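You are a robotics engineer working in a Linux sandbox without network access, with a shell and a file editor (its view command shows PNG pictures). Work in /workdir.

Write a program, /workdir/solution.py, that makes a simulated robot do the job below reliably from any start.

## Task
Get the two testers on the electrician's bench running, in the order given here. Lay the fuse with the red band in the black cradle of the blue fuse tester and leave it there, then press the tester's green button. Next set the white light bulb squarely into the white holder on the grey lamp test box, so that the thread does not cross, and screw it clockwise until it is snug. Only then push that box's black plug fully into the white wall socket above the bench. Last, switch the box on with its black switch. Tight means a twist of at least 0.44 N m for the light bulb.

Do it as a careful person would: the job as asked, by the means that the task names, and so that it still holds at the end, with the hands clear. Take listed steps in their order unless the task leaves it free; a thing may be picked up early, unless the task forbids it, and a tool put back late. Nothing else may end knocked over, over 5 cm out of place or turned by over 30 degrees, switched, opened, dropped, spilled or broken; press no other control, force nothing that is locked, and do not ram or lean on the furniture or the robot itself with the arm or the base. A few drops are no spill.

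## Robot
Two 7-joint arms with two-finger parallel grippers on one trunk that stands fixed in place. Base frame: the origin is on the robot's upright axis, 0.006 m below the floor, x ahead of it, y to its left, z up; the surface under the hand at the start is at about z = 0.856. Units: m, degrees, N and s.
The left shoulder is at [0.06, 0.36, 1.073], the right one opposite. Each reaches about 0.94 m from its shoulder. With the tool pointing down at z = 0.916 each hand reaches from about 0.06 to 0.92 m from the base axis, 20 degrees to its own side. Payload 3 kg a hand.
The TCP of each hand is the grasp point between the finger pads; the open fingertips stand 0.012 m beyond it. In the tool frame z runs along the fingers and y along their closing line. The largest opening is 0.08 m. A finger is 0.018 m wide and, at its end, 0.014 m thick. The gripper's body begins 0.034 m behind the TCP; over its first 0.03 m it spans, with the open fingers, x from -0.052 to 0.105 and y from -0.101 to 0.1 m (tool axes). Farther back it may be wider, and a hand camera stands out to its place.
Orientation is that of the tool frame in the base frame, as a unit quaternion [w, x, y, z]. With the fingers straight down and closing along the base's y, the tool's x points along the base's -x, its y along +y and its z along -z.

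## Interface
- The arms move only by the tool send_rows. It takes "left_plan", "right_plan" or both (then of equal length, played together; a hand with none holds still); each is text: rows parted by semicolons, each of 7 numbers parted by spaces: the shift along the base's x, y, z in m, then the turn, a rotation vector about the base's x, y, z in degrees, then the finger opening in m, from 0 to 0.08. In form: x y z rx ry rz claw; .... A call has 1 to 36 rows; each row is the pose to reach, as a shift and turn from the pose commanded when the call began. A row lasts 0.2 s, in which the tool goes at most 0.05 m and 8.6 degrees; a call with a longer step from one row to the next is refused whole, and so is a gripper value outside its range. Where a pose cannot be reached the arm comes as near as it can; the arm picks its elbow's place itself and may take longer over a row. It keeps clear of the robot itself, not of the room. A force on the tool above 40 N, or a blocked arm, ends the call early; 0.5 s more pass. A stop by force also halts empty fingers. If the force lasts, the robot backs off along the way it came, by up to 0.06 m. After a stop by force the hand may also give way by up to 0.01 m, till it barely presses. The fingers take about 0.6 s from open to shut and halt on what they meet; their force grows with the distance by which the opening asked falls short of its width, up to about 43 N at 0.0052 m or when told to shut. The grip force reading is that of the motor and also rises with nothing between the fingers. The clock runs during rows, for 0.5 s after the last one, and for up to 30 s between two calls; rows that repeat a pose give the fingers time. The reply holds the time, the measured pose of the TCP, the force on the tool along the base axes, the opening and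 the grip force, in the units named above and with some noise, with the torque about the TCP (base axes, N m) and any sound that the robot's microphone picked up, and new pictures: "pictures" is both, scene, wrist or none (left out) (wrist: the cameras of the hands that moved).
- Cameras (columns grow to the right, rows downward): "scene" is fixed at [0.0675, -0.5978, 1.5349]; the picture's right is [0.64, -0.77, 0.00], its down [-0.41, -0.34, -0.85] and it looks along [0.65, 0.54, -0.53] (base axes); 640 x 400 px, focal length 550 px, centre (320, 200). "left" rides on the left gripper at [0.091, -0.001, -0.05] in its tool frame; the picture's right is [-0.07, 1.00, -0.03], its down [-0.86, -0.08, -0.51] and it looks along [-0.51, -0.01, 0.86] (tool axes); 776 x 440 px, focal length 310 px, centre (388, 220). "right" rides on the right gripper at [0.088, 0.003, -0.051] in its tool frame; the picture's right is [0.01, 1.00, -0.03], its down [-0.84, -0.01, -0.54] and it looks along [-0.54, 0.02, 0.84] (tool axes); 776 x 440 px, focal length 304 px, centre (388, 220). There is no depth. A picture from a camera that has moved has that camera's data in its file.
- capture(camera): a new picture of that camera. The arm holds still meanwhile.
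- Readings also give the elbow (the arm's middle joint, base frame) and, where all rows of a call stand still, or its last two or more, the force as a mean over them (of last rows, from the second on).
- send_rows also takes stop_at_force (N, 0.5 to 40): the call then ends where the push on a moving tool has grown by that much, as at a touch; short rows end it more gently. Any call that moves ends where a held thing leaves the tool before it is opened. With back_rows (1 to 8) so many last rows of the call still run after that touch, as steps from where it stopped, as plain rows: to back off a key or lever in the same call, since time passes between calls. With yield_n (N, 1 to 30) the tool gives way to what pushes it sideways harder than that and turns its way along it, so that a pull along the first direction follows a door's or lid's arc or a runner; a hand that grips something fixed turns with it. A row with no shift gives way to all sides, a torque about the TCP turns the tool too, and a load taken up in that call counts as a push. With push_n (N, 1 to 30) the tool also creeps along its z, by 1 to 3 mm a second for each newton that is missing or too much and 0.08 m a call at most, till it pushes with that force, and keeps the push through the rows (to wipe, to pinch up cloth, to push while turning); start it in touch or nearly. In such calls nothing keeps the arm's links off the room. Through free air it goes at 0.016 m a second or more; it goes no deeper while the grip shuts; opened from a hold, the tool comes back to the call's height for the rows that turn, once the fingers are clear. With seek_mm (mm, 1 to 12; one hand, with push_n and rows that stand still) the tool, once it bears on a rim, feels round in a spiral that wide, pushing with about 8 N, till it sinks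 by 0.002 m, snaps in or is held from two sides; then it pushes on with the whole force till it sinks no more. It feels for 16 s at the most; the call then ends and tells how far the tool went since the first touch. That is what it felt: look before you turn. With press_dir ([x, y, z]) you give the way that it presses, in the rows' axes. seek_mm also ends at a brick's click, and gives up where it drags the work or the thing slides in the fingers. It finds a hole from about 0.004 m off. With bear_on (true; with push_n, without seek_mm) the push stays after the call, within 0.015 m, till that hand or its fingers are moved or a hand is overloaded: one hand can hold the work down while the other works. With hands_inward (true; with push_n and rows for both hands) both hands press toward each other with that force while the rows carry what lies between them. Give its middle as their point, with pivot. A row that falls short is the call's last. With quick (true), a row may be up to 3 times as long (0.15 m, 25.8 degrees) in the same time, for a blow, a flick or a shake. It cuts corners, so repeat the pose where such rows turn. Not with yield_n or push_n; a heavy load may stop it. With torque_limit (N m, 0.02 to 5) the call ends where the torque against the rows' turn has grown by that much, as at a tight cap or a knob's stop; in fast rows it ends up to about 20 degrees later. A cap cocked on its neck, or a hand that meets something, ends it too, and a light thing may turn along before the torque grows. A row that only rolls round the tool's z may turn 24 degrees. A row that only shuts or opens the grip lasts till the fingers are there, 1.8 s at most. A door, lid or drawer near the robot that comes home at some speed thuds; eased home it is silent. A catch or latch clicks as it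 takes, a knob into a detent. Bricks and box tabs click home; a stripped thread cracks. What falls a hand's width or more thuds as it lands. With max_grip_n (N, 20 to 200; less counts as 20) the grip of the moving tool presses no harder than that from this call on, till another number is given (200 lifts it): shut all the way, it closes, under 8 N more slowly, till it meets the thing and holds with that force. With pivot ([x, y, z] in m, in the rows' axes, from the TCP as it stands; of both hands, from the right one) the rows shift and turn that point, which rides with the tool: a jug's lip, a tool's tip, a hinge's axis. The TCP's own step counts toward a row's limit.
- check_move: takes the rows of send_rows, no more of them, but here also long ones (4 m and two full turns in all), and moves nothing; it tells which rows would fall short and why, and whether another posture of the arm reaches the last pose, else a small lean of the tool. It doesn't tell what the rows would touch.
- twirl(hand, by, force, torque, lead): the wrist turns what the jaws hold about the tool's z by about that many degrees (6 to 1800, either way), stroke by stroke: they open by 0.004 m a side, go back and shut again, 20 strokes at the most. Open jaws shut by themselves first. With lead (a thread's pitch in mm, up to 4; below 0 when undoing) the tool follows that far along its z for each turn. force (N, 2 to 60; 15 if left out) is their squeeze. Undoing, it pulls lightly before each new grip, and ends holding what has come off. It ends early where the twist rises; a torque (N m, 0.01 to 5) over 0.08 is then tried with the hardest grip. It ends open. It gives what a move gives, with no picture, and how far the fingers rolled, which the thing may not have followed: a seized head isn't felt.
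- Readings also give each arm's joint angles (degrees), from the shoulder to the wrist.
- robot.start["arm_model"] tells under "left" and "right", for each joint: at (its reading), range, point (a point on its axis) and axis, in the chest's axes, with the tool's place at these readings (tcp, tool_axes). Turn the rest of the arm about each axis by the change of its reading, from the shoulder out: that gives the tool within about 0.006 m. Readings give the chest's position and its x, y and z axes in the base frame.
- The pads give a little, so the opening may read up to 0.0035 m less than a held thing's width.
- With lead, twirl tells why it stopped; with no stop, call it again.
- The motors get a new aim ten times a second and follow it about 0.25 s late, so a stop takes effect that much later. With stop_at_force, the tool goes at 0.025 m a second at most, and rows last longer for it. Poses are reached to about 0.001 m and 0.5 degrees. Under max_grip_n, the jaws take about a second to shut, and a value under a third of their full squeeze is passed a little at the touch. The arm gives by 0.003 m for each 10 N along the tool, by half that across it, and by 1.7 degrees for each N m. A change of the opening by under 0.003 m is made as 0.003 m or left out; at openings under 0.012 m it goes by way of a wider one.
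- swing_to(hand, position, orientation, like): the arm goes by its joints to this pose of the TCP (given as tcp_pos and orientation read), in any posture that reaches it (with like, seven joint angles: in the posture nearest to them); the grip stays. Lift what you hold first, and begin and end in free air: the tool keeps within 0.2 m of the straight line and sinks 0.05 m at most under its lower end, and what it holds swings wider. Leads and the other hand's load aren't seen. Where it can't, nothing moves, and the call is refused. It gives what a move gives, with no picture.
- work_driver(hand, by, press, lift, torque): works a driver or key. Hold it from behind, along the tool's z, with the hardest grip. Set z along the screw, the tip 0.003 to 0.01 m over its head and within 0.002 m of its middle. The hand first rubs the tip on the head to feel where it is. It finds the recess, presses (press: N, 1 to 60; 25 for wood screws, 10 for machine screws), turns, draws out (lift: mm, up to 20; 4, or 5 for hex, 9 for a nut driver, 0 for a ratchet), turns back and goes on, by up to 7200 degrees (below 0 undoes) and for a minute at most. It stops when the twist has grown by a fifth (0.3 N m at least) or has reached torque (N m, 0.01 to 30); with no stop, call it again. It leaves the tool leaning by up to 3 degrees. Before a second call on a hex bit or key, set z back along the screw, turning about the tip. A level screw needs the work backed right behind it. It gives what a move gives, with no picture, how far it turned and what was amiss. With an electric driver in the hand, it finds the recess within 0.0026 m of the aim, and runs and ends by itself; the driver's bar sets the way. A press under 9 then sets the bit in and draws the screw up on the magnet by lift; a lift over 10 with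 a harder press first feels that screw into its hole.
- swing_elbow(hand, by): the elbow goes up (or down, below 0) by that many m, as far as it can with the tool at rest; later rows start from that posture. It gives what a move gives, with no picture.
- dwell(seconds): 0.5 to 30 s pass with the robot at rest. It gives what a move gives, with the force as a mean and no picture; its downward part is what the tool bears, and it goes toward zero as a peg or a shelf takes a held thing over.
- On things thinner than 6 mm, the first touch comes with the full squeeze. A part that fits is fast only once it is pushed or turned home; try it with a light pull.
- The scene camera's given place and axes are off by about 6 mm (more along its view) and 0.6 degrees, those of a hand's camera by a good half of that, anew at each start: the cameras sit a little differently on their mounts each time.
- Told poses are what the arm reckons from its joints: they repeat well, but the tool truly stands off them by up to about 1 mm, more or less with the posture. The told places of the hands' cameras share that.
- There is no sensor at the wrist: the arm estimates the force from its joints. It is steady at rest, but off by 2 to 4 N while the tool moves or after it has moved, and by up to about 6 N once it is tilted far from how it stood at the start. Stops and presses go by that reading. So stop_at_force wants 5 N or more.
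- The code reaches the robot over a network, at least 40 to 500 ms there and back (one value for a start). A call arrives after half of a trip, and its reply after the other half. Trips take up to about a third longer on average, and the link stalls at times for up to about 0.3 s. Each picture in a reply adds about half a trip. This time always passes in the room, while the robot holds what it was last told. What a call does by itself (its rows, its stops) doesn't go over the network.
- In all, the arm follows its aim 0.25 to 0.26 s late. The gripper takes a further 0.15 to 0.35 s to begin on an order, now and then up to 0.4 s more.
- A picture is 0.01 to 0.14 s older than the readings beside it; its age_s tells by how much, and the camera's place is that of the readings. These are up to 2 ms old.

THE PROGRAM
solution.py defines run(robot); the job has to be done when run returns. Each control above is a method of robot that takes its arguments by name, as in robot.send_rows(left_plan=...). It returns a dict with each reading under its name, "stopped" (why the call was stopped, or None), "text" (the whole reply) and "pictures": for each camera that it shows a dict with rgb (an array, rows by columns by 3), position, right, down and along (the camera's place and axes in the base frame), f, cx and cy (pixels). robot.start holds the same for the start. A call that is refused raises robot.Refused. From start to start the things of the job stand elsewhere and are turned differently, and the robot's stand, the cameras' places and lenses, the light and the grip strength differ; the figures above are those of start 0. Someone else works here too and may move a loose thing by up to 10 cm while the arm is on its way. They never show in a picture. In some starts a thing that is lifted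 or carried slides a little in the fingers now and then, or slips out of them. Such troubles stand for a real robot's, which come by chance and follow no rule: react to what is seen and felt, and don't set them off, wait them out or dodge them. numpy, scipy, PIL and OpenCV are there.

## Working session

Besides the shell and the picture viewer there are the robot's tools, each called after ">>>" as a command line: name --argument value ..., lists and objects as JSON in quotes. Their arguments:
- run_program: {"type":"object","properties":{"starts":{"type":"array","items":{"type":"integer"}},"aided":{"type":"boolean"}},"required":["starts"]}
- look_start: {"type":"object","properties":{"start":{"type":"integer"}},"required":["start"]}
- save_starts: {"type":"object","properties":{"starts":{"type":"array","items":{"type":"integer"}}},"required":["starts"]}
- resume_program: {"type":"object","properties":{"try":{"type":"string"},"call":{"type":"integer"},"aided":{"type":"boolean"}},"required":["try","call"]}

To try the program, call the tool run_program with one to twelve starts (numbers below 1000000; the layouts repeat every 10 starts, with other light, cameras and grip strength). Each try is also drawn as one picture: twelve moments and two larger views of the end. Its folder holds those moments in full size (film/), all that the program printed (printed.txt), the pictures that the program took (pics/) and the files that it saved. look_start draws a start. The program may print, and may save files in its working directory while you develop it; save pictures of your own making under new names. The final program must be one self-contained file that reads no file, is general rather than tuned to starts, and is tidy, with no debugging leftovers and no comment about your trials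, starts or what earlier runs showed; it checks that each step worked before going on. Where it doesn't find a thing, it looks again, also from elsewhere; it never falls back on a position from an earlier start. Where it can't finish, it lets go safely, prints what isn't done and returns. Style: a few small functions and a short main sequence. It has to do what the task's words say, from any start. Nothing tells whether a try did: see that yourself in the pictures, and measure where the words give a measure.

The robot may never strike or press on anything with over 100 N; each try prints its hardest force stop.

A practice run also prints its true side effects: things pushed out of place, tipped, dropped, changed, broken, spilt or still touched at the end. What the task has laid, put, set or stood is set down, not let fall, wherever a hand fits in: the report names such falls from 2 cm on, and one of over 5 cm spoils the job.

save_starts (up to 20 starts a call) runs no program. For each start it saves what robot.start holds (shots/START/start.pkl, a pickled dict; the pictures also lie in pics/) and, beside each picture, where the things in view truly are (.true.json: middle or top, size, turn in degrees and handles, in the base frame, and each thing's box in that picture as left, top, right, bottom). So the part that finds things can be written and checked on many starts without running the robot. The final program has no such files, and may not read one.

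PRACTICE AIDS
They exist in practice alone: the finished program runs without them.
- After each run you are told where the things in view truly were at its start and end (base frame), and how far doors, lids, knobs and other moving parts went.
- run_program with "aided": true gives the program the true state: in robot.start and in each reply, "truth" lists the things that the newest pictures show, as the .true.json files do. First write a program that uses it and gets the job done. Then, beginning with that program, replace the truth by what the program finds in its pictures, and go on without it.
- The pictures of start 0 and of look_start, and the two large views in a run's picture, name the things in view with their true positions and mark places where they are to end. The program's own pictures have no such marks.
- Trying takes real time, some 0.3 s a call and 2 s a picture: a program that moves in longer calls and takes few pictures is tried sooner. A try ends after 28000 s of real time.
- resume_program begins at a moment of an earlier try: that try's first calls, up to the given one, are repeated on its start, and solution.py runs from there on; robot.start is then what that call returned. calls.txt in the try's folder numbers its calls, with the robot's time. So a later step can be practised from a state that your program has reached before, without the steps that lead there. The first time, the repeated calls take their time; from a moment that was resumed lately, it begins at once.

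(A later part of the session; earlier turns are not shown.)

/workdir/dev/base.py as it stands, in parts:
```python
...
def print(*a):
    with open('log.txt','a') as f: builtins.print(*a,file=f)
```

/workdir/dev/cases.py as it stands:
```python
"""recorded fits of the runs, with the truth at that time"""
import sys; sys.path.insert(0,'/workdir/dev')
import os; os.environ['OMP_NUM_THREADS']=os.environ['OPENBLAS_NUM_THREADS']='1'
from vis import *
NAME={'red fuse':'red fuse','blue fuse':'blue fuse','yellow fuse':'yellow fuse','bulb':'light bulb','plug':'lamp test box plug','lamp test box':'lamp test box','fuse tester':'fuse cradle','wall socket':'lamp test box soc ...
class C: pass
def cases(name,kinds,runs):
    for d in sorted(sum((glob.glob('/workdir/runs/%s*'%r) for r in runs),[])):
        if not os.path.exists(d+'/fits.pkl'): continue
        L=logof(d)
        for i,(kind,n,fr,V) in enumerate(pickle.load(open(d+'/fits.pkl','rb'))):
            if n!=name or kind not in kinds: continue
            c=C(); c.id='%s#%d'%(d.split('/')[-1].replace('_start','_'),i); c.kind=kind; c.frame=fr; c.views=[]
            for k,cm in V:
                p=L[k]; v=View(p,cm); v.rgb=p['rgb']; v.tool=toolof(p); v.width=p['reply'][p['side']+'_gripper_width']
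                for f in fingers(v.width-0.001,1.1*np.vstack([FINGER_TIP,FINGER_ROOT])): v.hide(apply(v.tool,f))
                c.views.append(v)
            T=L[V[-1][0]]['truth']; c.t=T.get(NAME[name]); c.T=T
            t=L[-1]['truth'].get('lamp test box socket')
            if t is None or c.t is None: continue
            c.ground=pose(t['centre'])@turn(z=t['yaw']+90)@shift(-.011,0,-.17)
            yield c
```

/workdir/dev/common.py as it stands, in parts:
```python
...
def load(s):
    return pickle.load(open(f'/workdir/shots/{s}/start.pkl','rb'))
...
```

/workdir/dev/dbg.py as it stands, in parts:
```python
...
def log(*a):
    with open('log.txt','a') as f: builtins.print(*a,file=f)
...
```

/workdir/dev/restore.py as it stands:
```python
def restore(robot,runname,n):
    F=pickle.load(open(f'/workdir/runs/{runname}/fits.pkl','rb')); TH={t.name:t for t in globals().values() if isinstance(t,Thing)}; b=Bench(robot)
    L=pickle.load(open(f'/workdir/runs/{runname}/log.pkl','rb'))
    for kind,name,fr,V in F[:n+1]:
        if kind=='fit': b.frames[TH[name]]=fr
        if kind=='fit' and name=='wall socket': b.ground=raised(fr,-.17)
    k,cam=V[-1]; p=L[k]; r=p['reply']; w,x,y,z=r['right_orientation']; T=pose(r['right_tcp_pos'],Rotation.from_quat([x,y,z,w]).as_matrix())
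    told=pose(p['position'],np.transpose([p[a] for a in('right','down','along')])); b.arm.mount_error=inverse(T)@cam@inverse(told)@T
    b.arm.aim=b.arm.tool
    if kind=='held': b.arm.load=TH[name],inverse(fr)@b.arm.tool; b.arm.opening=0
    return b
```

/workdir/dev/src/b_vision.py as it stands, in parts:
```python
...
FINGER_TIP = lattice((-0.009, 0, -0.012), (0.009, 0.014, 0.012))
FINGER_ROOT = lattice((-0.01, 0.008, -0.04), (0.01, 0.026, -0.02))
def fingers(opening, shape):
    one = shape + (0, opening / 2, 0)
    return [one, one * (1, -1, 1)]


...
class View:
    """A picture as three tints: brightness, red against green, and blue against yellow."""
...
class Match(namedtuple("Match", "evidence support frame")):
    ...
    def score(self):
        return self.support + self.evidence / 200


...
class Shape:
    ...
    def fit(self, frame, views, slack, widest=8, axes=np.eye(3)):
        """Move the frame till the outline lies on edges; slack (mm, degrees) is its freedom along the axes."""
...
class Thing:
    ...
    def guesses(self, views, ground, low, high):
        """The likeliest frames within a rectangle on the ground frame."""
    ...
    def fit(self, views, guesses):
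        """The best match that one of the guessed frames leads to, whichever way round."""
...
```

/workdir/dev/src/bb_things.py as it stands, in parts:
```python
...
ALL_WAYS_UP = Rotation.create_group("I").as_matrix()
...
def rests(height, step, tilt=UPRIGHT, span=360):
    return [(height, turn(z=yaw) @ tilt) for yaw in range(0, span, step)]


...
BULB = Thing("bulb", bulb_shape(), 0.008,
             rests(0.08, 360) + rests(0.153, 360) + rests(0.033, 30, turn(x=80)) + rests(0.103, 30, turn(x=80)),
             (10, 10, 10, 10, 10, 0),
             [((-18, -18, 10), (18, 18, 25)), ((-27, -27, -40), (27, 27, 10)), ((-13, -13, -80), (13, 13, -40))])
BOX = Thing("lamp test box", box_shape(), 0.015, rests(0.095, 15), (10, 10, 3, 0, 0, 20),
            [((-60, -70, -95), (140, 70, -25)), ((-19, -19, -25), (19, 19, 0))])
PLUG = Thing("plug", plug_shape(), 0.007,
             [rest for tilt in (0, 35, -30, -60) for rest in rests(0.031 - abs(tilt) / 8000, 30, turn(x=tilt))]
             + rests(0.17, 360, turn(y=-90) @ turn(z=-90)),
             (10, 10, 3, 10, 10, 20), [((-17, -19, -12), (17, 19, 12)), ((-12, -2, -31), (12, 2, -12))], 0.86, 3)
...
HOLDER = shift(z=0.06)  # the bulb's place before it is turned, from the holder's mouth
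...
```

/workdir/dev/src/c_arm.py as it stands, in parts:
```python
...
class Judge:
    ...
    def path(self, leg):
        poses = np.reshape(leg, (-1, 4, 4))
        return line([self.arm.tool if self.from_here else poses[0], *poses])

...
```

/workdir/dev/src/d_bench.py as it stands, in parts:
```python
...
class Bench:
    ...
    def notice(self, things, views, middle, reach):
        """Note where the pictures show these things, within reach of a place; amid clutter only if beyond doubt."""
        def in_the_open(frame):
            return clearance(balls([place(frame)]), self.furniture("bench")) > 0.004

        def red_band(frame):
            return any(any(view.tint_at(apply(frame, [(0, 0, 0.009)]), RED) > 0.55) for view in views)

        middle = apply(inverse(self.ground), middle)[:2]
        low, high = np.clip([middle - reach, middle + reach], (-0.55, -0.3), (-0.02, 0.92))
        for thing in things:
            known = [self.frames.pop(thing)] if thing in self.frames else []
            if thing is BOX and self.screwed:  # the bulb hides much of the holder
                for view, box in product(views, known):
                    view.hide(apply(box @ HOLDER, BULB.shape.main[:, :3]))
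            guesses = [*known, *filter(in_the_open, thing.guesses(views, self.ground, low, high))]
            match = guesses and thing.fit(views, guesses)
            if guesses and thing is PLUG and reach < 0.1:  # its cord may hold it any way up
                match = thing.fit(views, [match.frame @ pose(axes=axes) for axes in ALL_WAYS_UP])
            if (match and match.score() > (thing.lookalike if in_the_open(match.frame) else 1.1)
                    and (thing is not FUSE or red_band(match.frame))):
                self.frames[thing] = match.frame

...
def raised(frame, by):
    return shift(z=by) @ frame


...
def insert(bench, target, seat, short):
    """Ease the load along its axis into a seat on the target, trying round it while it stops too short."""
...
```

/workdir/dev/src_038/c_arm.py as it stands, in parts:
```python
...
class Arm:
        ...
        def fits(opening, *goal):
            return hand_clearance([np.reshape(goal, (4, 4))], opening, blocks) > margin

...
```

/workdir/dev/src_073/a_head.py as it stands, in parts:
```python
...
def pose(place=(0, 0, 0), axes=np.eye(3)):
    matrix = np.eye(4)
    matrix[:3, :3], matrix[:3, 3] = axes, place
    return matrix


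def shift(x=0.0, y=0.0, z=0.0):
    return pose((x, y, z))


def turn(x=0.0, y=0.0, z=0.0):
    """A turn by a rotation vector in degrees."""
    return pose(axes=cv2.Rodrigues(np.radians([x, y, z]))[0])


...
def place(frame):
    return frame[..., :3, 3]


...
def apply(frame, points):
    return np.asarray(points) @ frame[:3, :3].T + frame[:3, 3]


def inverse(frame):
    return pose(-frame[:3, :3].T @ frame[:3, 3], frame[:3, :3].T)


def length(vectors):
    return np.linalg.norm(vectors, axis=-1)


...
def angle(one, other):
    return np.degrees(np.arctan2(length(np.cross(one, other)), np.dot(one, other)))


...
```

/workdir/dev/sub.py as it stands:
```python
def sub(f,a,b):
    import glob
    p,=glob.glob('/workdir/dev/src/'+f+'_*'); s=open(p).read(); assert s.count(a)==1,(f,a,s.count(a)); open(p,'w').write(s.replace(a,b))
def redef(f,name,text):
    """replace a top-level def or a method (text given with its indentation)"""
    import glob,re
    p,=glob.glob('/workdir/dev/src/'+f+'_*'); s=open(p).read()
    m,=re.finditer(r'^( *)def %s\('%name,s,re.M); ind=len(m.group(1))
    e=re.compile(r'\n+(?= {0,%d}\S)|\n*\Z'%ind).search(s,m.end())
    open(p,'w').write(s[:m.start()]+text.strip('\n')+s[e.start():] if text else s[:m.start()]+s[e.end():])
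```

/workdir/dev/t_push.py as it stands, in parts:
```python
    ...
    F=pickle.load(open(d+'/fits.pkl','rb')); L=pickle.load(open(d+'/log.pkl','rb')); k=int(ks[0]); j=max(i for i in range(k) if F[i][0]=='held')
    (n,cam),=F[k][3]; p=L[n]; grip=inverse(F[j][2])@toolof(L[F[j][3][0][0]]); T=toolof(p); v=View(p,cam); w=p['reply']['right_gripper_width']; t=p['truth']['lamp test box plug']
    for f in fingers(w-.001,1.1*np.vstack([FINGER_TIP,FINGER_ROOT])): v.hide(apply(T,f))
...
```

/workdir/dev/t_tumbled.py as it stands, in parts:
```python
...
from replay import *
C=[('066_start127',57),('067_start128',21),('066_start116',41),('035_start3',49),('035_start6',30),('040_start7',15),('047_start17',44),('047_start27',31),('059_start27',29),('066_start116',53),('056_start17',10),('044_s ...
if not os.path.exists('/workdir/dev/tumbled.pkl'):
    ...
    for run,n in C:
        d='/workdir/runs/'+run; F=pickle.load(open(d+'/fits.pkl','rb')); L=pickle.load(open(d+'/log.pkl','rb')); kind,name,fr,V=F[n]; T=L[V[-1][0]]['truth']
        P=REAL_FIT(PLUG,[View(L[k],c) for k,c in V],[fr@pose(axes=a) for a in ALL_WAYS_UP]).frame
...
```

View /tmp/m.png

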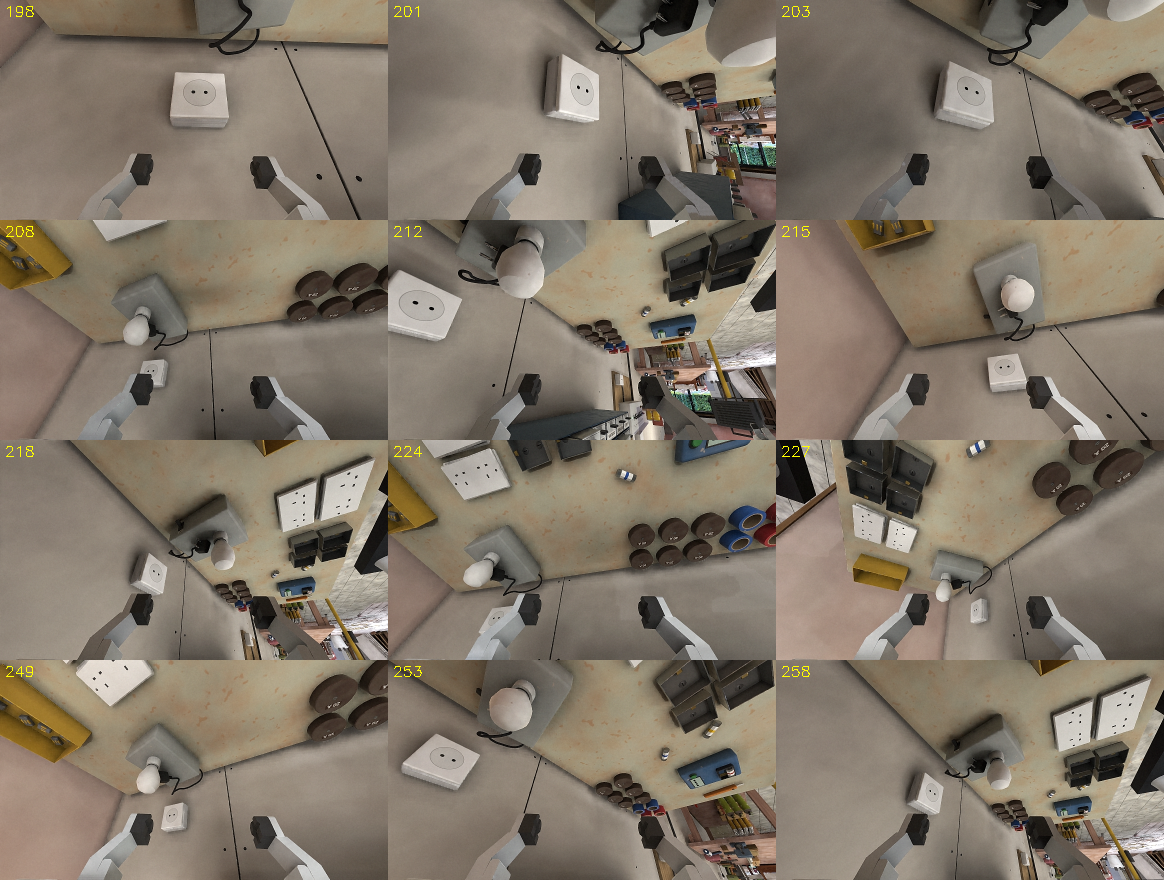

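```bash
cd /workdir; cat > /tmp/t3.py <<'E'
import sys,time; sys.path.insert(0,'/workdir/dev')
from cases import *
d='/workdir/runs/074_start188'; F=pickle.load(open(d+'/fits.pkl','rb')); L=pickle.load(open(d+'/log.pkl','rb'))
G=[raised(f,-.17) if 0 else shift(z=-.17)@f for k,n,f,V in F if k=='fit' and n=='wall socket'][-1]; B=[f for k,n,f,V in F if k=='fit' and n=='lamp test box'][-1]
PLUG.rests+=rests(.09,90,turn(y=90))
for i in range(41,50):
  for hide in (0,1):
    V=[]
    for k,cam in F[i][3]:
        p=L[k]; v=View(p,cam); V.append(v); r=p['reply']; w,x,y,z=r['right_orientation']; T=pose(r['right_tcp_pos'],Rotation.from_quat([x,y,z,w]).as_matrix())
        for f in fingers(r['right_gripper_width']-0.001,1.1*np.vstack([FINGER_TIP,FINGER_ROOT])): v.hide(apply(T,f))
        if hide: v.hide(apply(B@HOLDER,BULB.shape.main[:,:3]))
    t=p['truth']['lamp test box plug']; rep=lambda m:'sup %.2f ev %.0f score %.2f err %.0f dt %.0f'%(m.support,m.evidence,m.score(),1000*length(apply(m.frame,(0,0,-.0095))-t['centre']),angle(m.frame[:3,2],(0,0,1))-t['tilt'])
    gs=[g for g in PLUG.guesses(V,G,(-.3,-.3),(-.02,.44))]; m=PLUG.fit(V,gs); m2=PLUG.fit(V,[m.frame@pose(axes=a) for a in ALL_WAYS_UP])
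    print(i,len(V),hide,'nearest guess %.0f'%(1000*min(length(place(g)-t['centre']) for g in gs)),rep(m),'|',rep(m2),flush=True)
E
python3 /tmp/t3.py 2>&1 | tail -20 | cut -c1-200
```

```text
41 2 0 nearest guess 10 sup 0.46 ev 41 score 0.67 err 459 dt -54 | sup 0.50 ev 54 score 0.77 err 469 dt -52
41 2 1 nearest guess 8 sup 0.50 ev 53 score 0.77 err 469 dt -52 | sup 0.51 ev 57 score 0.79 err 469 dt -52
42 2 0 nearest guess 15 sup 0.55 ev 65 score 0.87 err 449 dt -35 | sup 0.54 ev 65 score 0.87 err 448 dt -35
42 2 1 nearest guess 8 sup 0.78 ev 95 score 1.25 err 2 dt -0 | sup 0.78 ev 95 score 1.25 err 2 dt -1
43 2 0 nearest guess 4 sup 0.77 ev 121 score 1.37 err 7 dt -4 | sup 0.77 ev 122 score 1.38 err 8 dt -3
43 2 1 nearest guess 4 sup 0.78 ev 106 score 1.31 err 5 dt -3 | sup 0.79 ev 108 score 1.33 err 8 dt -1
44 2 0 nearest guess 80 sup 0.53 ev 29 score 0.67 err 514 dt 19 | sup 0.52 ev 29 score 0.66 err 499 dt -22
44 2 1 nearest guess 15 sup 0.70 ev 42 score 0.91 err 6 dt -1 | sup 0.70 ev 42 score 0.91 err 6 dt -1
45 2 0 nearest guess 15 sup 0.51 ev 44 score 0.74 err 452 dt -57 | sup 0.63 ev 60 score 0.93 err 455 dt 64
45 2 1 nearest guess 8 sup 0.80 ev 100 score 1.30 err 2 dt -0 | sup 0.80 ev 100 score 1.30 err 2 dt -1
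46 2 0 nearest guess 4 sup 0.77 ev 123 score 1.38 err 6 dt -5 | sup 0.77 ev 123 score 1.39 err 7 dt -4
46 2 1 nearest guess 7 sup 0.78 ev 106 score 1.31 err 5 dt -2 | sup 0.78 ev 106 score 1.31 err 6 dt -1
47 2 0 nearest guess 80 sup 0.45 ev 31 score 0.60 err 88 dt -24 | sup 0.45 ev 30 score 0.59 err 94 dt 11
47 2 1 nearest guess 15 sup 0.72 ev 43 score 0.94 err 5 dt -1 | sup 0.72 ev 44 score 0.94 err 5 dt -1
48 2 0 nearest guess 9 sup 0.50 ev 44 score 0.72 err 448 dt -59 | sup 0.62 ev 60 score 0.92 err 453 dt 62
48 2 1 nearest guess 8 sup 0.79 ev 98 score 1.28 err 3 dt 1 | sup 0.79 ev 97 score 1.28 err 3 dt 1
49 2 0 nearest guess 4 sup 0.76 ev 123 score 1.38 err 7 dt -1 | sup 0.77 ev 124 score 1.39 err 8 dt -1
49 2 1 nearest guess 7 sup 0.77 ev 105 score 1.30 err 6 dt -2 | sup 0.78 ev 107 score 1.31 err 8 dt -1
```

```bash
cd /workdir; python3 - <<'E'
import sys; sys.path.insert(0,'dev')
from sub import *
sub('d','''        for thing in things:
            known = [self.frames.pop(thing)] if thing in self.frames else []
            if thing is BOX and self.screwed:  # the bulb hides much of the holder
                for view, box in product(views, known):
                    view.hide(apply(box @ HOLDER, BULB.shape.main[:, :3]))
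''','''        if self.screwed and BOX in self.frames and BULB not in things:
            for view in views:
                view.hide(apply(self.frames[BOX] @ HOLDER, BULB.shape.main[:, :3]))
        for thing in things:
            known = [self.frames.pop(thing)] if thing in self.frames else []
''')
sub('bb','''             + rests(0.17, 360, turn(y=-90) @ turn(z=-90)),''','''             + rests(0.018, 90, turn(y=90)) + rests(0.088, 90, turn(y=90))
             + rests(0.17, 360, turn(y=-90) @ turn(z=-90)),''')
E
cat >> /tmp/t3.py <<'E'
K=pickle.load(open('/workdir/dev/tumbled.pkl','rb'))[:15]; K.append((G,dict(K[0][1],PLUG=inverse(G)@m2.frame,BOX=inverse(G)@B))); pickle.dump(K,open('/workdir/dev/tumbled.pkl','wb'))
E
sed -i 's/range(41,50)/[45]/; s/^PLUG.rests+=.*//' /tmp/t3.py; python3 /tmp/t3.py 2>&1 | tail -3; sed -i "s/('073_start158',41)\]/('073_start158',41),('074_start188',45)]/" dev/t_tumbled.py; A=4 python3 dev/t_tumbled.py 15 2>&1 | tail | cut -c1-900
```

```text
45 2 0 nearest guess 6 sup 0.51 ev 44 score 0.74 err 452 dt -57 | sup 0.63 ev 60 score 0.93 err 455 dt 64
45 2 1 nearest guess 10 sup 0.80 ev 100 score 1.30 err 2 dt -1 | sup 0.80 ev 99 score 1.29 err 2 dt -0
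('074_start188', 45) up in plug axes [-0.91  0.41  0.01] top->109 BAD 15 plug box(-0.17,0.03,12) plug(-0.12,0.03,-162) bulb(-0.26,0.40,-7) FAILED: the right hand finds no clear way ['plug_in', 'fetch_the_plug', 'make_way', 'fetch', 'begin'] FAILED: the right hand finds no clear way ['plug_in', 'fetch_the_plug', 'make_way', 'fetch', 'begin'] FAILED: the right hand finds no clear way ['plug_in', 'fetch_the_plug', 'make_way', 'fetch', 'begin'] [c60.8 -165/10/+0.2>120/10/+0.2 gap-0/6 o70 0s] <L157 r1.00 s6 d5 1s> put plug [-0.14 -0.08] 123 [c50.5 64/38/-0.5>34/38/-0.5 gap-5/24 o52 1s] <L3 r1.00 s2 d1 0s> put plug [-0.09 -0.08] 93 [c60.5 90/20/+0.3>105/20/+0.3 gap11/25 o70 1s] <L3 r1.00 s2 d0 0s> put plug [-0.11 -0.08] 108 FAILED: the right hand finds no clear way ['plug_in', 'fetch_the_plug', 'fetch', 'begin'] calls 86 48s
```

```bash
cd /workdir && ls dev/src && wc -l dev/src/*.py && dev/mk 2>&1 | tail -5 && python3 -c "import solution" && ls runs | tail -12
```

```text
a_head.py
b_vision.py
bb_things.py
c_arm.py
d_bench.py
e_steps.py
  113 dev/src/a_head.py
  207 dev/src/b_vision.py
  100 dev/src/bb_things.py
  332 dev/src/c_arm.py
  503 dev/src/d_bench.py
  243 dev/src/e_steps.py
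 1498 total
073_start149
073_start156
073_start158
074_start158
074_start166
074_start168
074_start176
074_start178
074_start188
074_start198
074_start208
075_start188
```

```bash
cd /workdir && cat dev/src/a_head.py dev/src/bb_things.py dev/src/c_arm.py
```

```text
"""Test a fuse, then fit a bulb into the lamp test box, plug the box in and switch it on.

Poses are 4 x 4 matrices in the base frame. Things are found by fitting their outlines
to the hand cameras' pictures; moves are chosen against a simple model of the room.
"""
from collections import defaultdict, namedtuple
from contextlib import suppress
from copy import copy
from dataclasses import dataclass, replace
from functools import cache, partial, reduce
from itertools import cycle, islice, product
from operator import itemgetter, mul

import cv2
import numpy as np
from scipy.spatial import ConvexHull
from scipy.spatial.transform import Rotation


class Failed(Exception):
    """An attempt at a step did not work."""


class Blocked(Failed):
    """No clear way was found for a move."""


# ---------------------------------------------------------------- geometry

def pose(place=(0, 0, 0), axes=np.eye(3)):
    matrix = np.eye(4)
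    matrix[:3, :3], matrix[:3, 3] = axes, place
    return matrix


def shift(x=0.0, y=0.0, z=0.0):
    return pose((x, y, z))


def turn(x=0.0, y=0.0, z=0.0):
    """A turn by a rotation vector in degrees."""
    return pose(axes=cv2.Rodrigues(np.radians([x, y, z]))[0])


def lean(heading, pitch=0.0, roll=0.0):
    """The tool pointing down, its fingers raised by pitch toward the heading."""
    return turn(z=heading) @ turn(y=180 - pitch) @ turn(z=roll)


def place(frame):
    return frame[..., :3, 3]


def heading(vector):
    return np.degrees(np.arctan2(vector[1], vector[0]))


def apply(frame, points):
    return np.asarray(points) @ frame[:3, :3].T + frame[:3, 3]


def inverse(frame):
    return pose(-frame[:3, :3].T @ frame[:3, 3], frame[:3, :3].T)


def length(vectors):
    return np.linalg.norm(vectors, axis=-1)


def unit(vectors):
    return vectors / length(vectors)[:, None]


def angle(one, other):
    return np.degrees(np.arctan2(length(np.cross(one, other)), np.dot(one, other)))


def difference(start, end):
    """The shift and the rotation vector (degrees) that lead from start to end."""
    return place(end - start), np.degrees(cv2.Rodrigues(end[:3, :3] @ start[:3, :3].T)[0][:, 0])


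def line(poses, step=0.03, degrees=8.0):
    """Closely spaced poses along straight lines through the given ones, the first left out."""
    path = []
    for start, end in zip(poses, poses[1:]):
        move, spin = difference(start, end)
        count = int(max(length(move) / step, length(spin) / degrees)) + 1
        path += [pose(place(start) + part * move, (turn(*part * spin) @ start)[:3, :3])
                 for part in np.arange(1, count + 1) / count]
    return path


def lattice(low, high, spacing=1.0):
    """Points that fill a block, its corners among them."""
    axes = [np.linspace(a, b, int(np.ceil((b - a) / spacing)) + 1) for a, b in zip(low, high)]
    return np.stack(np.meshgrid(*axes), -1).reshape(-1, 3)


def lathe(profile, sides=24):
    """Points on a body of revolution about z, from (radius, height) pairs."""
    angles = (np.arange(sides) + 0.5) * 2 * np.pi / sides
    return np.array([(r * np.cos(a), r * np.sin(a), z) for r, z in profile for a in angles])


def rounded(low, high, radius):
    """Points on the corners of a block with rounded edges."""
    middle, half = np.add(low, high) / 2, np.subtract(high, low) / 2
    octant = lattice((0, 0, 0), (1, 1, 1), 2)[1:]
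    corner = half - radius + radius * octant / length(octant)[:, None]
    return np.vstack([middle + signs * corner for signs in product((-1, 1), repeat=3)])


# ---------------------------------------------------------------- the things (sizes in mm)

MM = 0.001
UPRIGHT = np.eye(4)
ALL_WAYS_UP = Rotation.create_group("I").as_matrix()


def rod(radius, start, end, frame=UPRIGHT, sides=24):
    return MM * apply(frame, lathe([(radius, start), (radius, end)], sides))


def slab(low, high):
    return lattice(MM * np.array(low), MM * np.array(high))


def pads_shape():
    profile = ((-8, -5.4), (10.2, -5.4), (10.2, 9), (0, 12), (-8, 11.5))
    pads = fingers(0.08, MM * np.array([(x, y, z) for y in (0, 8.4) for x, z in profile]))
    return Shape(pads[0], *(part(pad, -8 * LIGHT) for pad in pads))


def fuse_shape(colour):
    def side(normal):
        return abs(normal[0]) < 0.5

    band, white, core = (rod(radius, -end, end, turn(y=90), 8) for radius, end in ((9.4, 3.2), (9.1, 14.9), (9, 23)))
    whole = MM * apply(turn(y=90), lathe([(7.8, -25), (9.3, -23), (9.3, 23), (7.8, 25)], 8))
    return Shape(core, part(band, colour, 0.001, side), part(white, 8 * LIGHT, 0.003, side),
                 part(whole, 25 * BLUE, 0.003))


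def tester_shape():
    case = MM * rounded((-124, -19, -50), (33, 111, -9), 8)
    brass = (slab((-101.5, y, -5.5), (-68.5, y + 17.7, -5.3)) for y in (17.15, 57.15))
    return Shape(case, part(case, 4 * BLUE, 0.005), part(rod(9, -6, -1, shift(-1.5)), -5 * RED - 2 * BLUE),
                 part(slab((-15, 24, -8), (15, 94.4, -7.8)), 4 * LIGHT),
                 *(part(contact, 3 * LIGHT - 3 * BLUE) for contact in brass))


def bulb_shape():
    glass = MM * lathe([(14, -55.5), (29.5, -19.9), (30.2, -0.9), (21.5, 18.2), (9.5, 25)])
    return Shape(glass, part(glass, 6 * LIGHT + 12 * BLUE), part(rod(13, -79.5, -55.5), -10 * LIGHT))


def box_shape():
    case = MM * rounded((-60, -70, -95), (140, 70, -25), 6.5)
    return Shape(case, part(case, 30 * BLUE, 0.006), part(rod(20, -25, 0), 10 * LIGHT),
                 part(rod(15.1, -0.2, 0), -6 * LIGHT), part(slab((79.4, -71, -75), (100.6, -70, -45)), -10 * LIGHT))


def plug_shape():
    body, outlet = MM * rounded((-18, -20, -12), (18, 20, 12), 6.4), shift(z=1.8) @ turn(x=90)
    pins = (MM * apply(shift(x), lathe([(2.35, -12), (2.35, -29), (1, -31)])) for x in (-9.5, 9.5))
    return Shape(body, part(body, -8 * LIGHT), part(rod(5.25, 20, 34.3, outlet), -8 * LIGHT, 0.001),
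                 part(rod(3, 34.3, 42, outlet), -8 * LIGHT, bare=lambda normal: abs(normal[1]) < 0.5),
                 *(part(pin, 8 * LIGHT + 12 * BLUE, bare=lambda normal: normal[2] < 0.5, shiny=True) for pin in pins),
                 plain=True)


def socket_shape():
    plate = slab((0, -41.5, -41.5), (6.9, 41.5, 41.5))
    holes = (rod(2.75, 0, 0.3, shift(y=y, z=-0.4) @ turn(y=90)) for y in (-9.5, 9.5))
    return Shape(plate, part(plate, 8 * LIGHT, 0.004), part(rod(24.1, 0, 0.3, turn(y=90)), 8 * LIGHT, 0.006),
                 *(part(hole, -5 * LIGHT, 0.0006) for hole in holes))


def rests(height, step, tilt=UPRIGHT, span=360):
    return [(height, turn(z=yaw) @ tilt) for yaw in range(0, span, step)]


PADS = pads_shape()
SOCKET = Thing("wall socket", socket_shape(), 0.015, [(0.17, turn(z=yaw)) for yaw in (-10, 0, 10)],
               (30, 30, 15, 0, 0, 10), [((0, -42, -42), (42, 42, 42))])
FUSE, BLUE_FUSE, YELLOW_FUSE = (
    Thing(name + " fuse", fuse_shape(colour), 0.0033, rests(0.009, 30, span=180) + rests(0.051, 30, span=180),
          (10, 10, 4, 0, 3, 20), [((-25, -9, -9), (25, 9, 9))])
    for name, colour in (("red", 4 * RED + BLUE), ("blue", 3 * BLUE), ("yellow", -3 * BLUE - 2 * RED)))
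TESTER = Thing("fuse tester", tester_shape(), 0.015, rests(0.05, 20), (10, 10, 3, 0, 0, 20),
               [((-125, -20, -50), (35, 112, -9)), ((-108, 11, -9), (-62, 81, 1)), ((-10, -10, -9), (10, 10, 0))])
BULB = Thing("bulb", bulb_shape(), 0.008,
             rests(0.08, 360) + rests(0.153, 360) + rests(0.033, 30, turn(x=80)) + rests(0.103, 30, turn(x=80)),
             (10, 10, 10, 10, 10, 0),
             [((-18, -18, 10), (18, 18, 25)), ((-27, -27, -40), (27, 27, 10)), ((-13, -13, -80), (13, 13, -40))])
BOX = Thing("lamp test box", box_shape(), 0.015, rests(0.095, 15), (10, 10, 3, 0, 0, 20),
            [((-60, -70, -95), (140, 70, -25)), ((-19, -19, -25), (19, 19, 0))])
PLUG = Thing("plug", plug_shape(), 0.007,
             [rest for tilt in (0, 35, -30, -60) for rest in rests(0.031 - abs(tilt) / 8000, 30, turn(x=tilt))]
             + rests(0.018, 90, turn(y=90)) + rests(0.088, 90, turn(y=90))
             + rests(0.17, 360, turn(y=-90) @ turn(z=-90)),
             (10, 10, 3, 10, 10, 20), [((-17, -19, -12), (17, 19, 12)), ((-12, -2, -31), (12, 2, -12))], 0.86, 3)

CRADLE = shift(-0.085, 0.046, 0.001) @ turn(z=90)  # the fuse's place, from the tester's button
HOLDER = shift(z=0.06)  # the bulb's place before it is turned, from the holder's mouth
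SWITCH = shift(0.09, -0.07, -0.06)  # the lever's pivot, from the holder's mouth
CORD = (0.16, 0, -0.07)  # where the cord leaves the box, from the holder's mouth
SLEEVE = (0, -0.05, 0)  # where the cord leaves the plug
CORD_LENGTH = 0.255  # as far as the cord surely reaches between its stiff ends
PLUGGED = shift(-0.012) @ turn(y=-90) @ turn(z=-90)  # the plug's place with its cord down, from the socket


# ---------------------------------------------------------------- clearance

def balls(points, radius=0.0):
    return np.insert(np.asarray(points, float), 3, radius, axis=-1)


BOTTOM = np.array([0, 0, 1, -1])  # gives a sphere's lowest height
CAMERA = np.array([0.09, 0, -0.05])
HAND = np.vstack([
    balls(lattice((-0.01, -0.092, -0.1), (0.01, 0.092, -0.044), 0.024), 0.009),
    balls(lattice((-0.052, -0.016, -0.085), (-0.032, 0.016, -0.035))),
    balls([(0.093, 0, -0.068), (0.06, 0, -0.085)], 0.021),
    balls([(-0.04, -0.04, -0.127), (-0.055, -0.055, -0.127)], 0.028),
    balls([(0, 0, z) for z in np.linspace(-0.265, -0.125, 6)], 0.048)])


def swept(spheres, path):
    """Spheres that ride on the tool, for each pose of a path."""
    path = np.asarray(path)
    return balls(spheres[:, :3] @ path[:, :3, :3].swapaxes(1, 2) + place(path)[:, None], spheres[:, 3])


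def hand(opening):
    return np.vstack([HAND, *map(balls, fingers(opening, FINGER_ROOT))])


def gaps(spheres, blocks):
    """The gaps between each of the blocks (frame, low, high) and each sphere (x, y, z, radius)."""
    (frames, low, high), flat = map(np.float32, zip(*blocks)), np.float32(spheres.reshape(-1, 4).T).copy()
    local = frames[:, :3, :3].swapaxes(1, 2) @ (flat[:3] - frames[:, :3, 3:])
    out = np.maximum(low[..., None] - local, local - high[..., None])
    distances = np.linalg.norm(np.maximum(out, 0), axis=1) + np.minimum(out.max(1), 0)
    return (distances - flat[3]).reshape(-1, *spheres.shape[:-1])


def clearance(spheres, blocks):
    return gaps(spheres, blocks).min()


def hand_clearance(path, opening, blocks):
    """The gap that the hand keeps along a path; the fingertips may come closer."""
    tips = balls(np.vstack(fingers(opening, FINGER_TIP - (0, 0, 0.004))))
    return min(clearance(swept(hand(opening), path), blocks), 4 * clearance(swept(tips, path), blocks))


# ---------------------------------------------------------------- arms

# Poses to go through in straight lines. Hold is the tool's pose on a thing, which a swing takes to the later poses.
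Option = namedtuple("Option", "cost poses opening hold later", defaults=[0.08, None, ()])
WIDEST_ANGLES = np.radians([(-118, -95, -135, 0, -180, -22, -210), (118, 95, 135, 163, 180, 150, 210)])
MARGIN = 0.003  # the least gap between the hand and other things
LONG_WAY = 8  # the cost of turning a load by more than half a turn
LEVERS = np.array([0.6, 0.6, 0.5, 0.5, 0.25, 0.3, 0.12])  # about how far the hand is from each joint's axis
EASY_POSTURE = np.radians([0, 20, 0, 100, 0, 55, 0])
SEED_SPREAD = np.radians([50, 20, 80, 20, 160, 40, 170])
SEED_POSTURES = EASY_POSTURE + SEED_SPREAD * np.random.default_rng(0).uniform(-1, 1, (60, 7))


class Chain:
    """An arm's kinematics, for many postures at once: each is a row of joint angles in radians."""

    def __init__(self, model, chest):
        self.zero = np.radians(model["at"])
        self.low, self.high = np.clip(np.radians(model["range"]).T, *WIDEST_ANGLES)
        self.tool = chest @ pose(model["tcp"], np.transpose(model["tool_axes"]))
        self.hinges = [chest @ pose(point, Rotation.align_vectors(axis, (0, 0, 1))[0].as_matrix())
                       for point, axis in zip(model["point"], model["axis"])]
        self.links = [inverse(one) @ other for one, other in zip(self.hinges, self.hinges[1:] + [self.tool])]

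    def forward(self, postures):
        """The frames of the seven joints, each with its axis along z, and of the tool."""
        frames = [np.tile(self.hinges[0], (len(postures), 1, 1))]
        for link, change in zip(self.links, np.transpose(postures - self.zero)):
            spin = np.tile(np.eye(4), (len(postures), 1, 1))
            spin[:, :2, :2] = np.transpose([[np.cos(change), np.sin(change)], [-np.sin(change), np.cos(change)]])
            frames.append(frames[-1] @ spin @ link)
        return np.array(frames)

    def solve(self, goal, postures, rounds=25):
        """Postures near the given ones that reach the goal, and which of them do."""
        for _ in range(rounds):
            frames = self.forward(postures)
            axes, tools = frames[:7, :, :3, 2], frames[7]
            reached = np.abs(goal - tools).max((1, 2)) < 5e-4
            if reached.all():
                break
            error = np.c_[place(goal - tools), np.cross(tools[:, :3, :3], goal[:3, :3], axis=-2).sum(2) / 2]
            motions = np.dstack([np.cross(axes, place(tools - frames[:7])), axes]).swapaxes(0, 1)
            unstopped = self.step(postures, motions, error) != postures
            postures = self.step(postures, motions * unstopped[..., None], error)
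        return postures, reached

    def step(self, postures, motions, error):
        """One damped step against the tool's error, within the joints' limits."""
        change = motions @ np.linalg.solve(motions.swapaxes(1, 2) @ motions + 1e-4 * np.eye(6), error[..., None])
        change = change[..., 0] / np.maximum(1, np.abs(change).max(1) / 0.4)
        return self.limited(postures + change)

    def limited(self, postures, slack=0.06):
        return np.clip(postures, self.low + slack, self.high - slack)

    def follow(self, path, firsts):
        """The series of postures that follow a path on from each of the first ones, as far as they can."""
        series = np.array(firsts)[:, None]
        for goal in path:
            if len(series):
                postures, reached = self.solve(goal, 0.7 * series[:, -1] + 0.3 * self.limited(series[:, -1], 0.45), 8)
                smooth = np.abs(postures - series[:, -1]).max(1) < 0.5
                series = np.hstack([series, postures[:, None]])[reached & smooth]
        return series

    def winding(self, *posture):
        """The tool's turn as a quaternion; those of two postures point apart if it turns the long way between them."""
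        axes = np.array(self.hinges)[:, :3, 2]
        return reduce(mul, Rotation.from_rotvec(axes * (posture - self.zero)[:, None])).as_quat()

    def limbs(self, postures):
        """Spheres round the elbow, the forearm and the wrist."""
        elbow, wrist = self.forward(postures)[[3, 5]]
        return np.hstack([balls(np.linspace(place(elbow), place(wrist), 6, axis=1), 0.075),
                          swept(balls([(0, 0, -0.07), (0, 0, 0.07)], 0.055), wrist)])

    def strain(self, postures):
        """A cost that grows near joint limits, near full stretch and with joint travel."""
        slack = np.minimum(postures - self.low, self.high - postures).min(0)
        slack[3] = min(slack[3], postures[:, 3].min() - 0.6)
        awkward = np.abs(postures - EASY_POSTURE)[:, [0, 2, 4]].mean()
        travel = np.abs(np.diff(postures, axis=0)).sum()
        return 3 * np.maximum(0.3 - slack, 0).sum() + 0.5 * awkward + 0.03 * travel


class Judge:
    """Puts costs on an arm's options. They must keep the margin from the blocks, and should keep the wanted gap."""

    def __init__(self, arm, blocks, from_here=False, margin=MARGIN, wanted=0.02):
        self.arm, self.blocks, self.from_here, self.margin, self.wanted = arm, blocks, from_here, margin, wanted
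        self.tightness, self.tracks, self.winding = map(cache, (self.tightness, self.tracks, arm.chain.winding))

    def crowding(self, gap):
        return 5 * max(0, 1 - gap / self.wanted) ** 3 if gap > self.margin else np.inf

    def path(self, leg):
        poses = np.reshape(leg, (-1, 4, 4))
        return line([self.arm.tool if self.from_here else poses[0], *poses])

    def tightness(self, leg, opening):
        return self.crowding(hand_clearance(self.path(leg), opening, self.blocks))

    def least_cost(self, option):
        return option.cost + sum(self.tightness(leg, option.opening) for leg in legs(option))

    def tracks(self, leg):
        """The costs of following a leg in various postures, with the first and the last of these."""
        chain, path = self.arm.chain, self.path(leg)
        firsts, reached = chain.solve(path[0], [self.arm.joints] if self.from_here else SEED_POSTURES)
        tracks = [(chain.strain(series) + self.crowding(clearance(chain.limbs(series), self.blocks) / 2), series)
                  for series in chain.follow(path, np.array(firsts)[reached])]
        return [(cost, series[0], series[-1]) for cost, series in tracks if cost < np.inf]

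    def travel(self, joints, goal, loaded):
        """The cost of a swing; a load is best turned the short way, or a cord might wind round the hand."""
        long_way = loaded and self.winding(*joints) @ self.winding(*goal) < 0
        return 0.15 * np.abs(goal - joints).sum() + LONG_WAY * bool(long_way)

    def plans(self, option):
        """Ways to carry out an option: the cost, the first posture of each leg, and the last posture of all."""
        plans = [(0, [], self.arm.joints)]
        for leg in legs(option):
            plans = plans and [
                min(((so_far + cost + self.travel(joints, first, firsts or self.arm.load), [*firsts, first], last)
                     for so_far, firsts, joints in plans), key=itemgetter(0)) for cost, first, last in self.tracks(leg)]
        return plans


def legs(option):
    return [tuple(np.ravel(poses)) for poses in (option.poses, option.later) if len(poses)]


class Arm:
    """One arm with its gripper and its camera."""

    def __init__(self, robot, side):
        self.robot, self.side = robot, side
        chest = pose(robot.start["chest position"], np.transpose(robot.start["chest axes"]))
        self.chain = Chain(robot.start["arm_model"][side], chest)
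        self.random = np.random.default_rng(0)
        self.mount_error = np.eye(4)
        self.opening = 0.08
        self.sounds = ""
        self.load = None
        self.way_back = []
        self.read(robot.start, UPRIGHT)

    def read(self, reply, aim):
        """Take over the readings after a move to an aim; tell whether it ran to its end."""
        w, x, y, z = reply[self.side + "_orientation"]
        self.tool = pose(reply[self.side + "_tcp_pos"], Rotation.from_quat([x, y, z, w]).as_matrix())
        self.joints = np.radians(reply[self.side + "_joint angles"])
        self.width = reply[self.side + "_gripper_width"]
        move, spin = difference(self.tool, aim)
        self.aim = self.tool if reply["stopped"] or length(move) > 0.01 or length(spin) > 4 else aim
        self.sounds += str(reply.get("heard", ""))
        return not reply["stopped"]

    def play(self, path, **limits):
        for first in range(0, len(path), 36):
            goals = path[first:first + 36]
            rows = [np.r_[(*difference(self.aim, goal), self.opening)] for goal in goals]
            plan = "; ".join(" ".join(f"{value:.5f}" for value in row) for row in rows)
            if not self.read(self.robot.send_rows(**{self.side + "_plan": plan}, **limits), goals[-1]):
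                return False
        return True

    def move(self, *poses, step=0.03, degrees=7.0):
        """Go through the poses in straight lines."""
        if not self.play(line([self.aim, *poses], step, degrees)):
            raise Failed(f"the {self.side} hand was stopped on its way")

    def feel(self, goal, force, *via):
        """Go slowly toward the goal; tell whether a touch ended the move."""
        return not self.play(line([self.aim, *via, goal], 0.002), stop_at_force=force)

    def push(self, path, direction, force, **seeking):
        """Go along a path while pressing in a direction."""
        self.play(path, push_n=force, press_dir=direction.tolist(), **seeking)
        self.aim = self.tool

    def grip(self, opening):
        self.opening = opening
        self.play([self.aim] * 4)

    def picture(self):
        picture = self.robot.capture(camera=self.side)["pictures"][self.side]
        told = pose(picture["position"], np.transpose([picture[axis] for axis in ("right", "down", "along")]))
        return View(picture, self.tool @ self.mount_error @ inverse(self.tool) @ told)

    def look(self):
        """A picture with the fingers blanked out."""
        view = self.picture()
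        for finger in fingers(self.width - 0.001, 1.1 * np.vstack([FINGER_TIP, FINGER_ROOT])):
            view.hide(apply(self.tool, finger))
        return view

    def calibrate(self):
        """Correct the camera's place by where it sees the open finger pads."""
        fit = partial(PADS.fit, views=[self.picture()], slack=(8, 8, 8, 0.5, 0, 0.5), widest=20)
        match = best_of(fit(self.tool @ pose(offset)) for offset in lattice((-0.012,) * 3, (0.012,) * 3, 0.006))
        if match.support < 0.45:
            raise Failed(f"the {self.side} camera does not see the fingers")
        self.mount_error = inverse(match.frame) @ self.tool @ self.mount_error

    def body(self, postures):
        """Spheres round the arm, the hand and its load in these postures."""
        spheres = [hand(self.width), *map(balls, fingers(self.width, FINGER_TIP))]
        if self.load:
            spheres.extend(swept(self.load[0].surface(), [inverse(self.load[1])]))
        return np.hstack([swept(np.vstack(spheres), self.chain.forward(postures)[7]), self.chain.limbs(postures)])

    def choose(self, options, blocks, patience=25, dearest=np.inf, **demands):
        """The best option that is in reach and clear of the blocks, and the posture to begin it in."""
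        judge, best, best_cost = Judge(self, blocks, **demands), None, dearest
        for least, option in sorted(((judge.least_cost(option), option) for option in options), key=itemgetter(0)):
            if least + 0.4 >= best_cost or best and patience <= 0:
                break
            plans = judge.plans(option)
            patience -= bool(plans)
            for cost, firsts, _ in plans:
                if least + cost < best_cost:
                    best, best_cost = (option, firsts[0]), least + cost
        if best is None:
            raise Blocked(f"the {self.side} hand finds no clear way")
        return best

    def route(self, goal, lack):
        """Stops of a swing to the goal: drafts are bent till one has room, by ever milder standards."""
        def draft():
            stops = [self.joints, *self.way_back[:self.random.integers(len(self.way_back) + 1) * (rigour < 0.5)]]
            via = self.random.normal((stops[-1] + goal) / 2, 0.8 * np.sqrt(1 - rigour))
            return evenly([*stops, self.chain.limited(via), goal])

        for rigour in np.geomspace(1, 0.06, 24):
            band = min((draft() for _ in range(12 if rigour < 1 else 1)), key=lambda band: lack(band, rigour).max())
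            for _ in range(40):
                if lack(band, rigour).max() < 0.003:
                    self.way_back = shortcut(list(band), lambda *ends: lack(evenly(ends), rigour).max() < 0.004)[::-1]
                    return self.way_back[::-1]
                band = evenly([self.joints, *self.chain.limited(bent(band, partial(lack, rigour=rigour))[1:-1]), goal])
        raise Blocked(f"the {self.side} arm finds no clear way")

    def swing(self, postures):
        """Go through the postures; where one is refused, take the same way in a posture of the arm's choice."""
        for joints, tool in zip(postures, self.chain.forward(postures)[7]):
            x, y, z, w = Rotation.from_matrix(tool[:3, :3]).as_quat().tolist()
            try:
                reply = self.robot.swing_to(hand=self.side, position=place(tool).tolist(), orientation=[w, x, y, z],
                                            like=np.degrees(joints).tolist())
            except self.robot.Refused:
                self.move(*self.chain.forward(joint_line([self.joints, joints], 0.1))[7])
            else:
                if not self.read(reply, tool):
                    raise Failed(f"the {self.side} arm was stopped on its way")


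def joint_line(stops, step):
    """Postures at most a step apart through the given ones, the first left out."""
    return [joints for start, end in zip(stops, stops[1:])
            for joints in np.linspace(start, end, int(np.abs(end - start).max() / step) + 2)[1:]]


def evenly(stops):
    """Postures along the given ones, so spaced that the hand goes about as far from each to the next."""
    marks = np.cumsum([0, *length(np.diff(stops, axis=0) * LEVERS)])
    parts = np.linspace(0, marks[-1], int(marks[-1] / 0.015) + 3)
    return np.transpose([np.interp(parts, marks, angles) for angles in np.transpose(stops)])


def bent(band, lack):
    """A band of postures pushed one step out of wherever it lacks room."""
    lacks = lack(band)
    tight = np.flatnonzero(lacks)
    slopes = ([lack(band[tight] + nudge) for nudge in np.diag(0.004 / LEVERS)] - lacks[tight]).T / 0.004
    steps = np.minimum(lacks[tight] / (length(slopes) ** 2 + 0.01), 0.03 / (length(slopes) + 0.01))
    shares = np.exp(-np.subtract.outer(np.arange(len(band)), tight) ** 2 / 12)
    return band - shares * steps @ slopes / LEVERS / shares.sum(1, keepdims=True).clip(1)


def shortcut(stops, free):
    """The stops without those that can be skipped."""
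    last = next((n for n in range(len(stops) - 1, 1, -1) if free(stops[0], stops[n])), 1)
    return stops[:1] + shortcut(stops[last:], free) if stops else []
```

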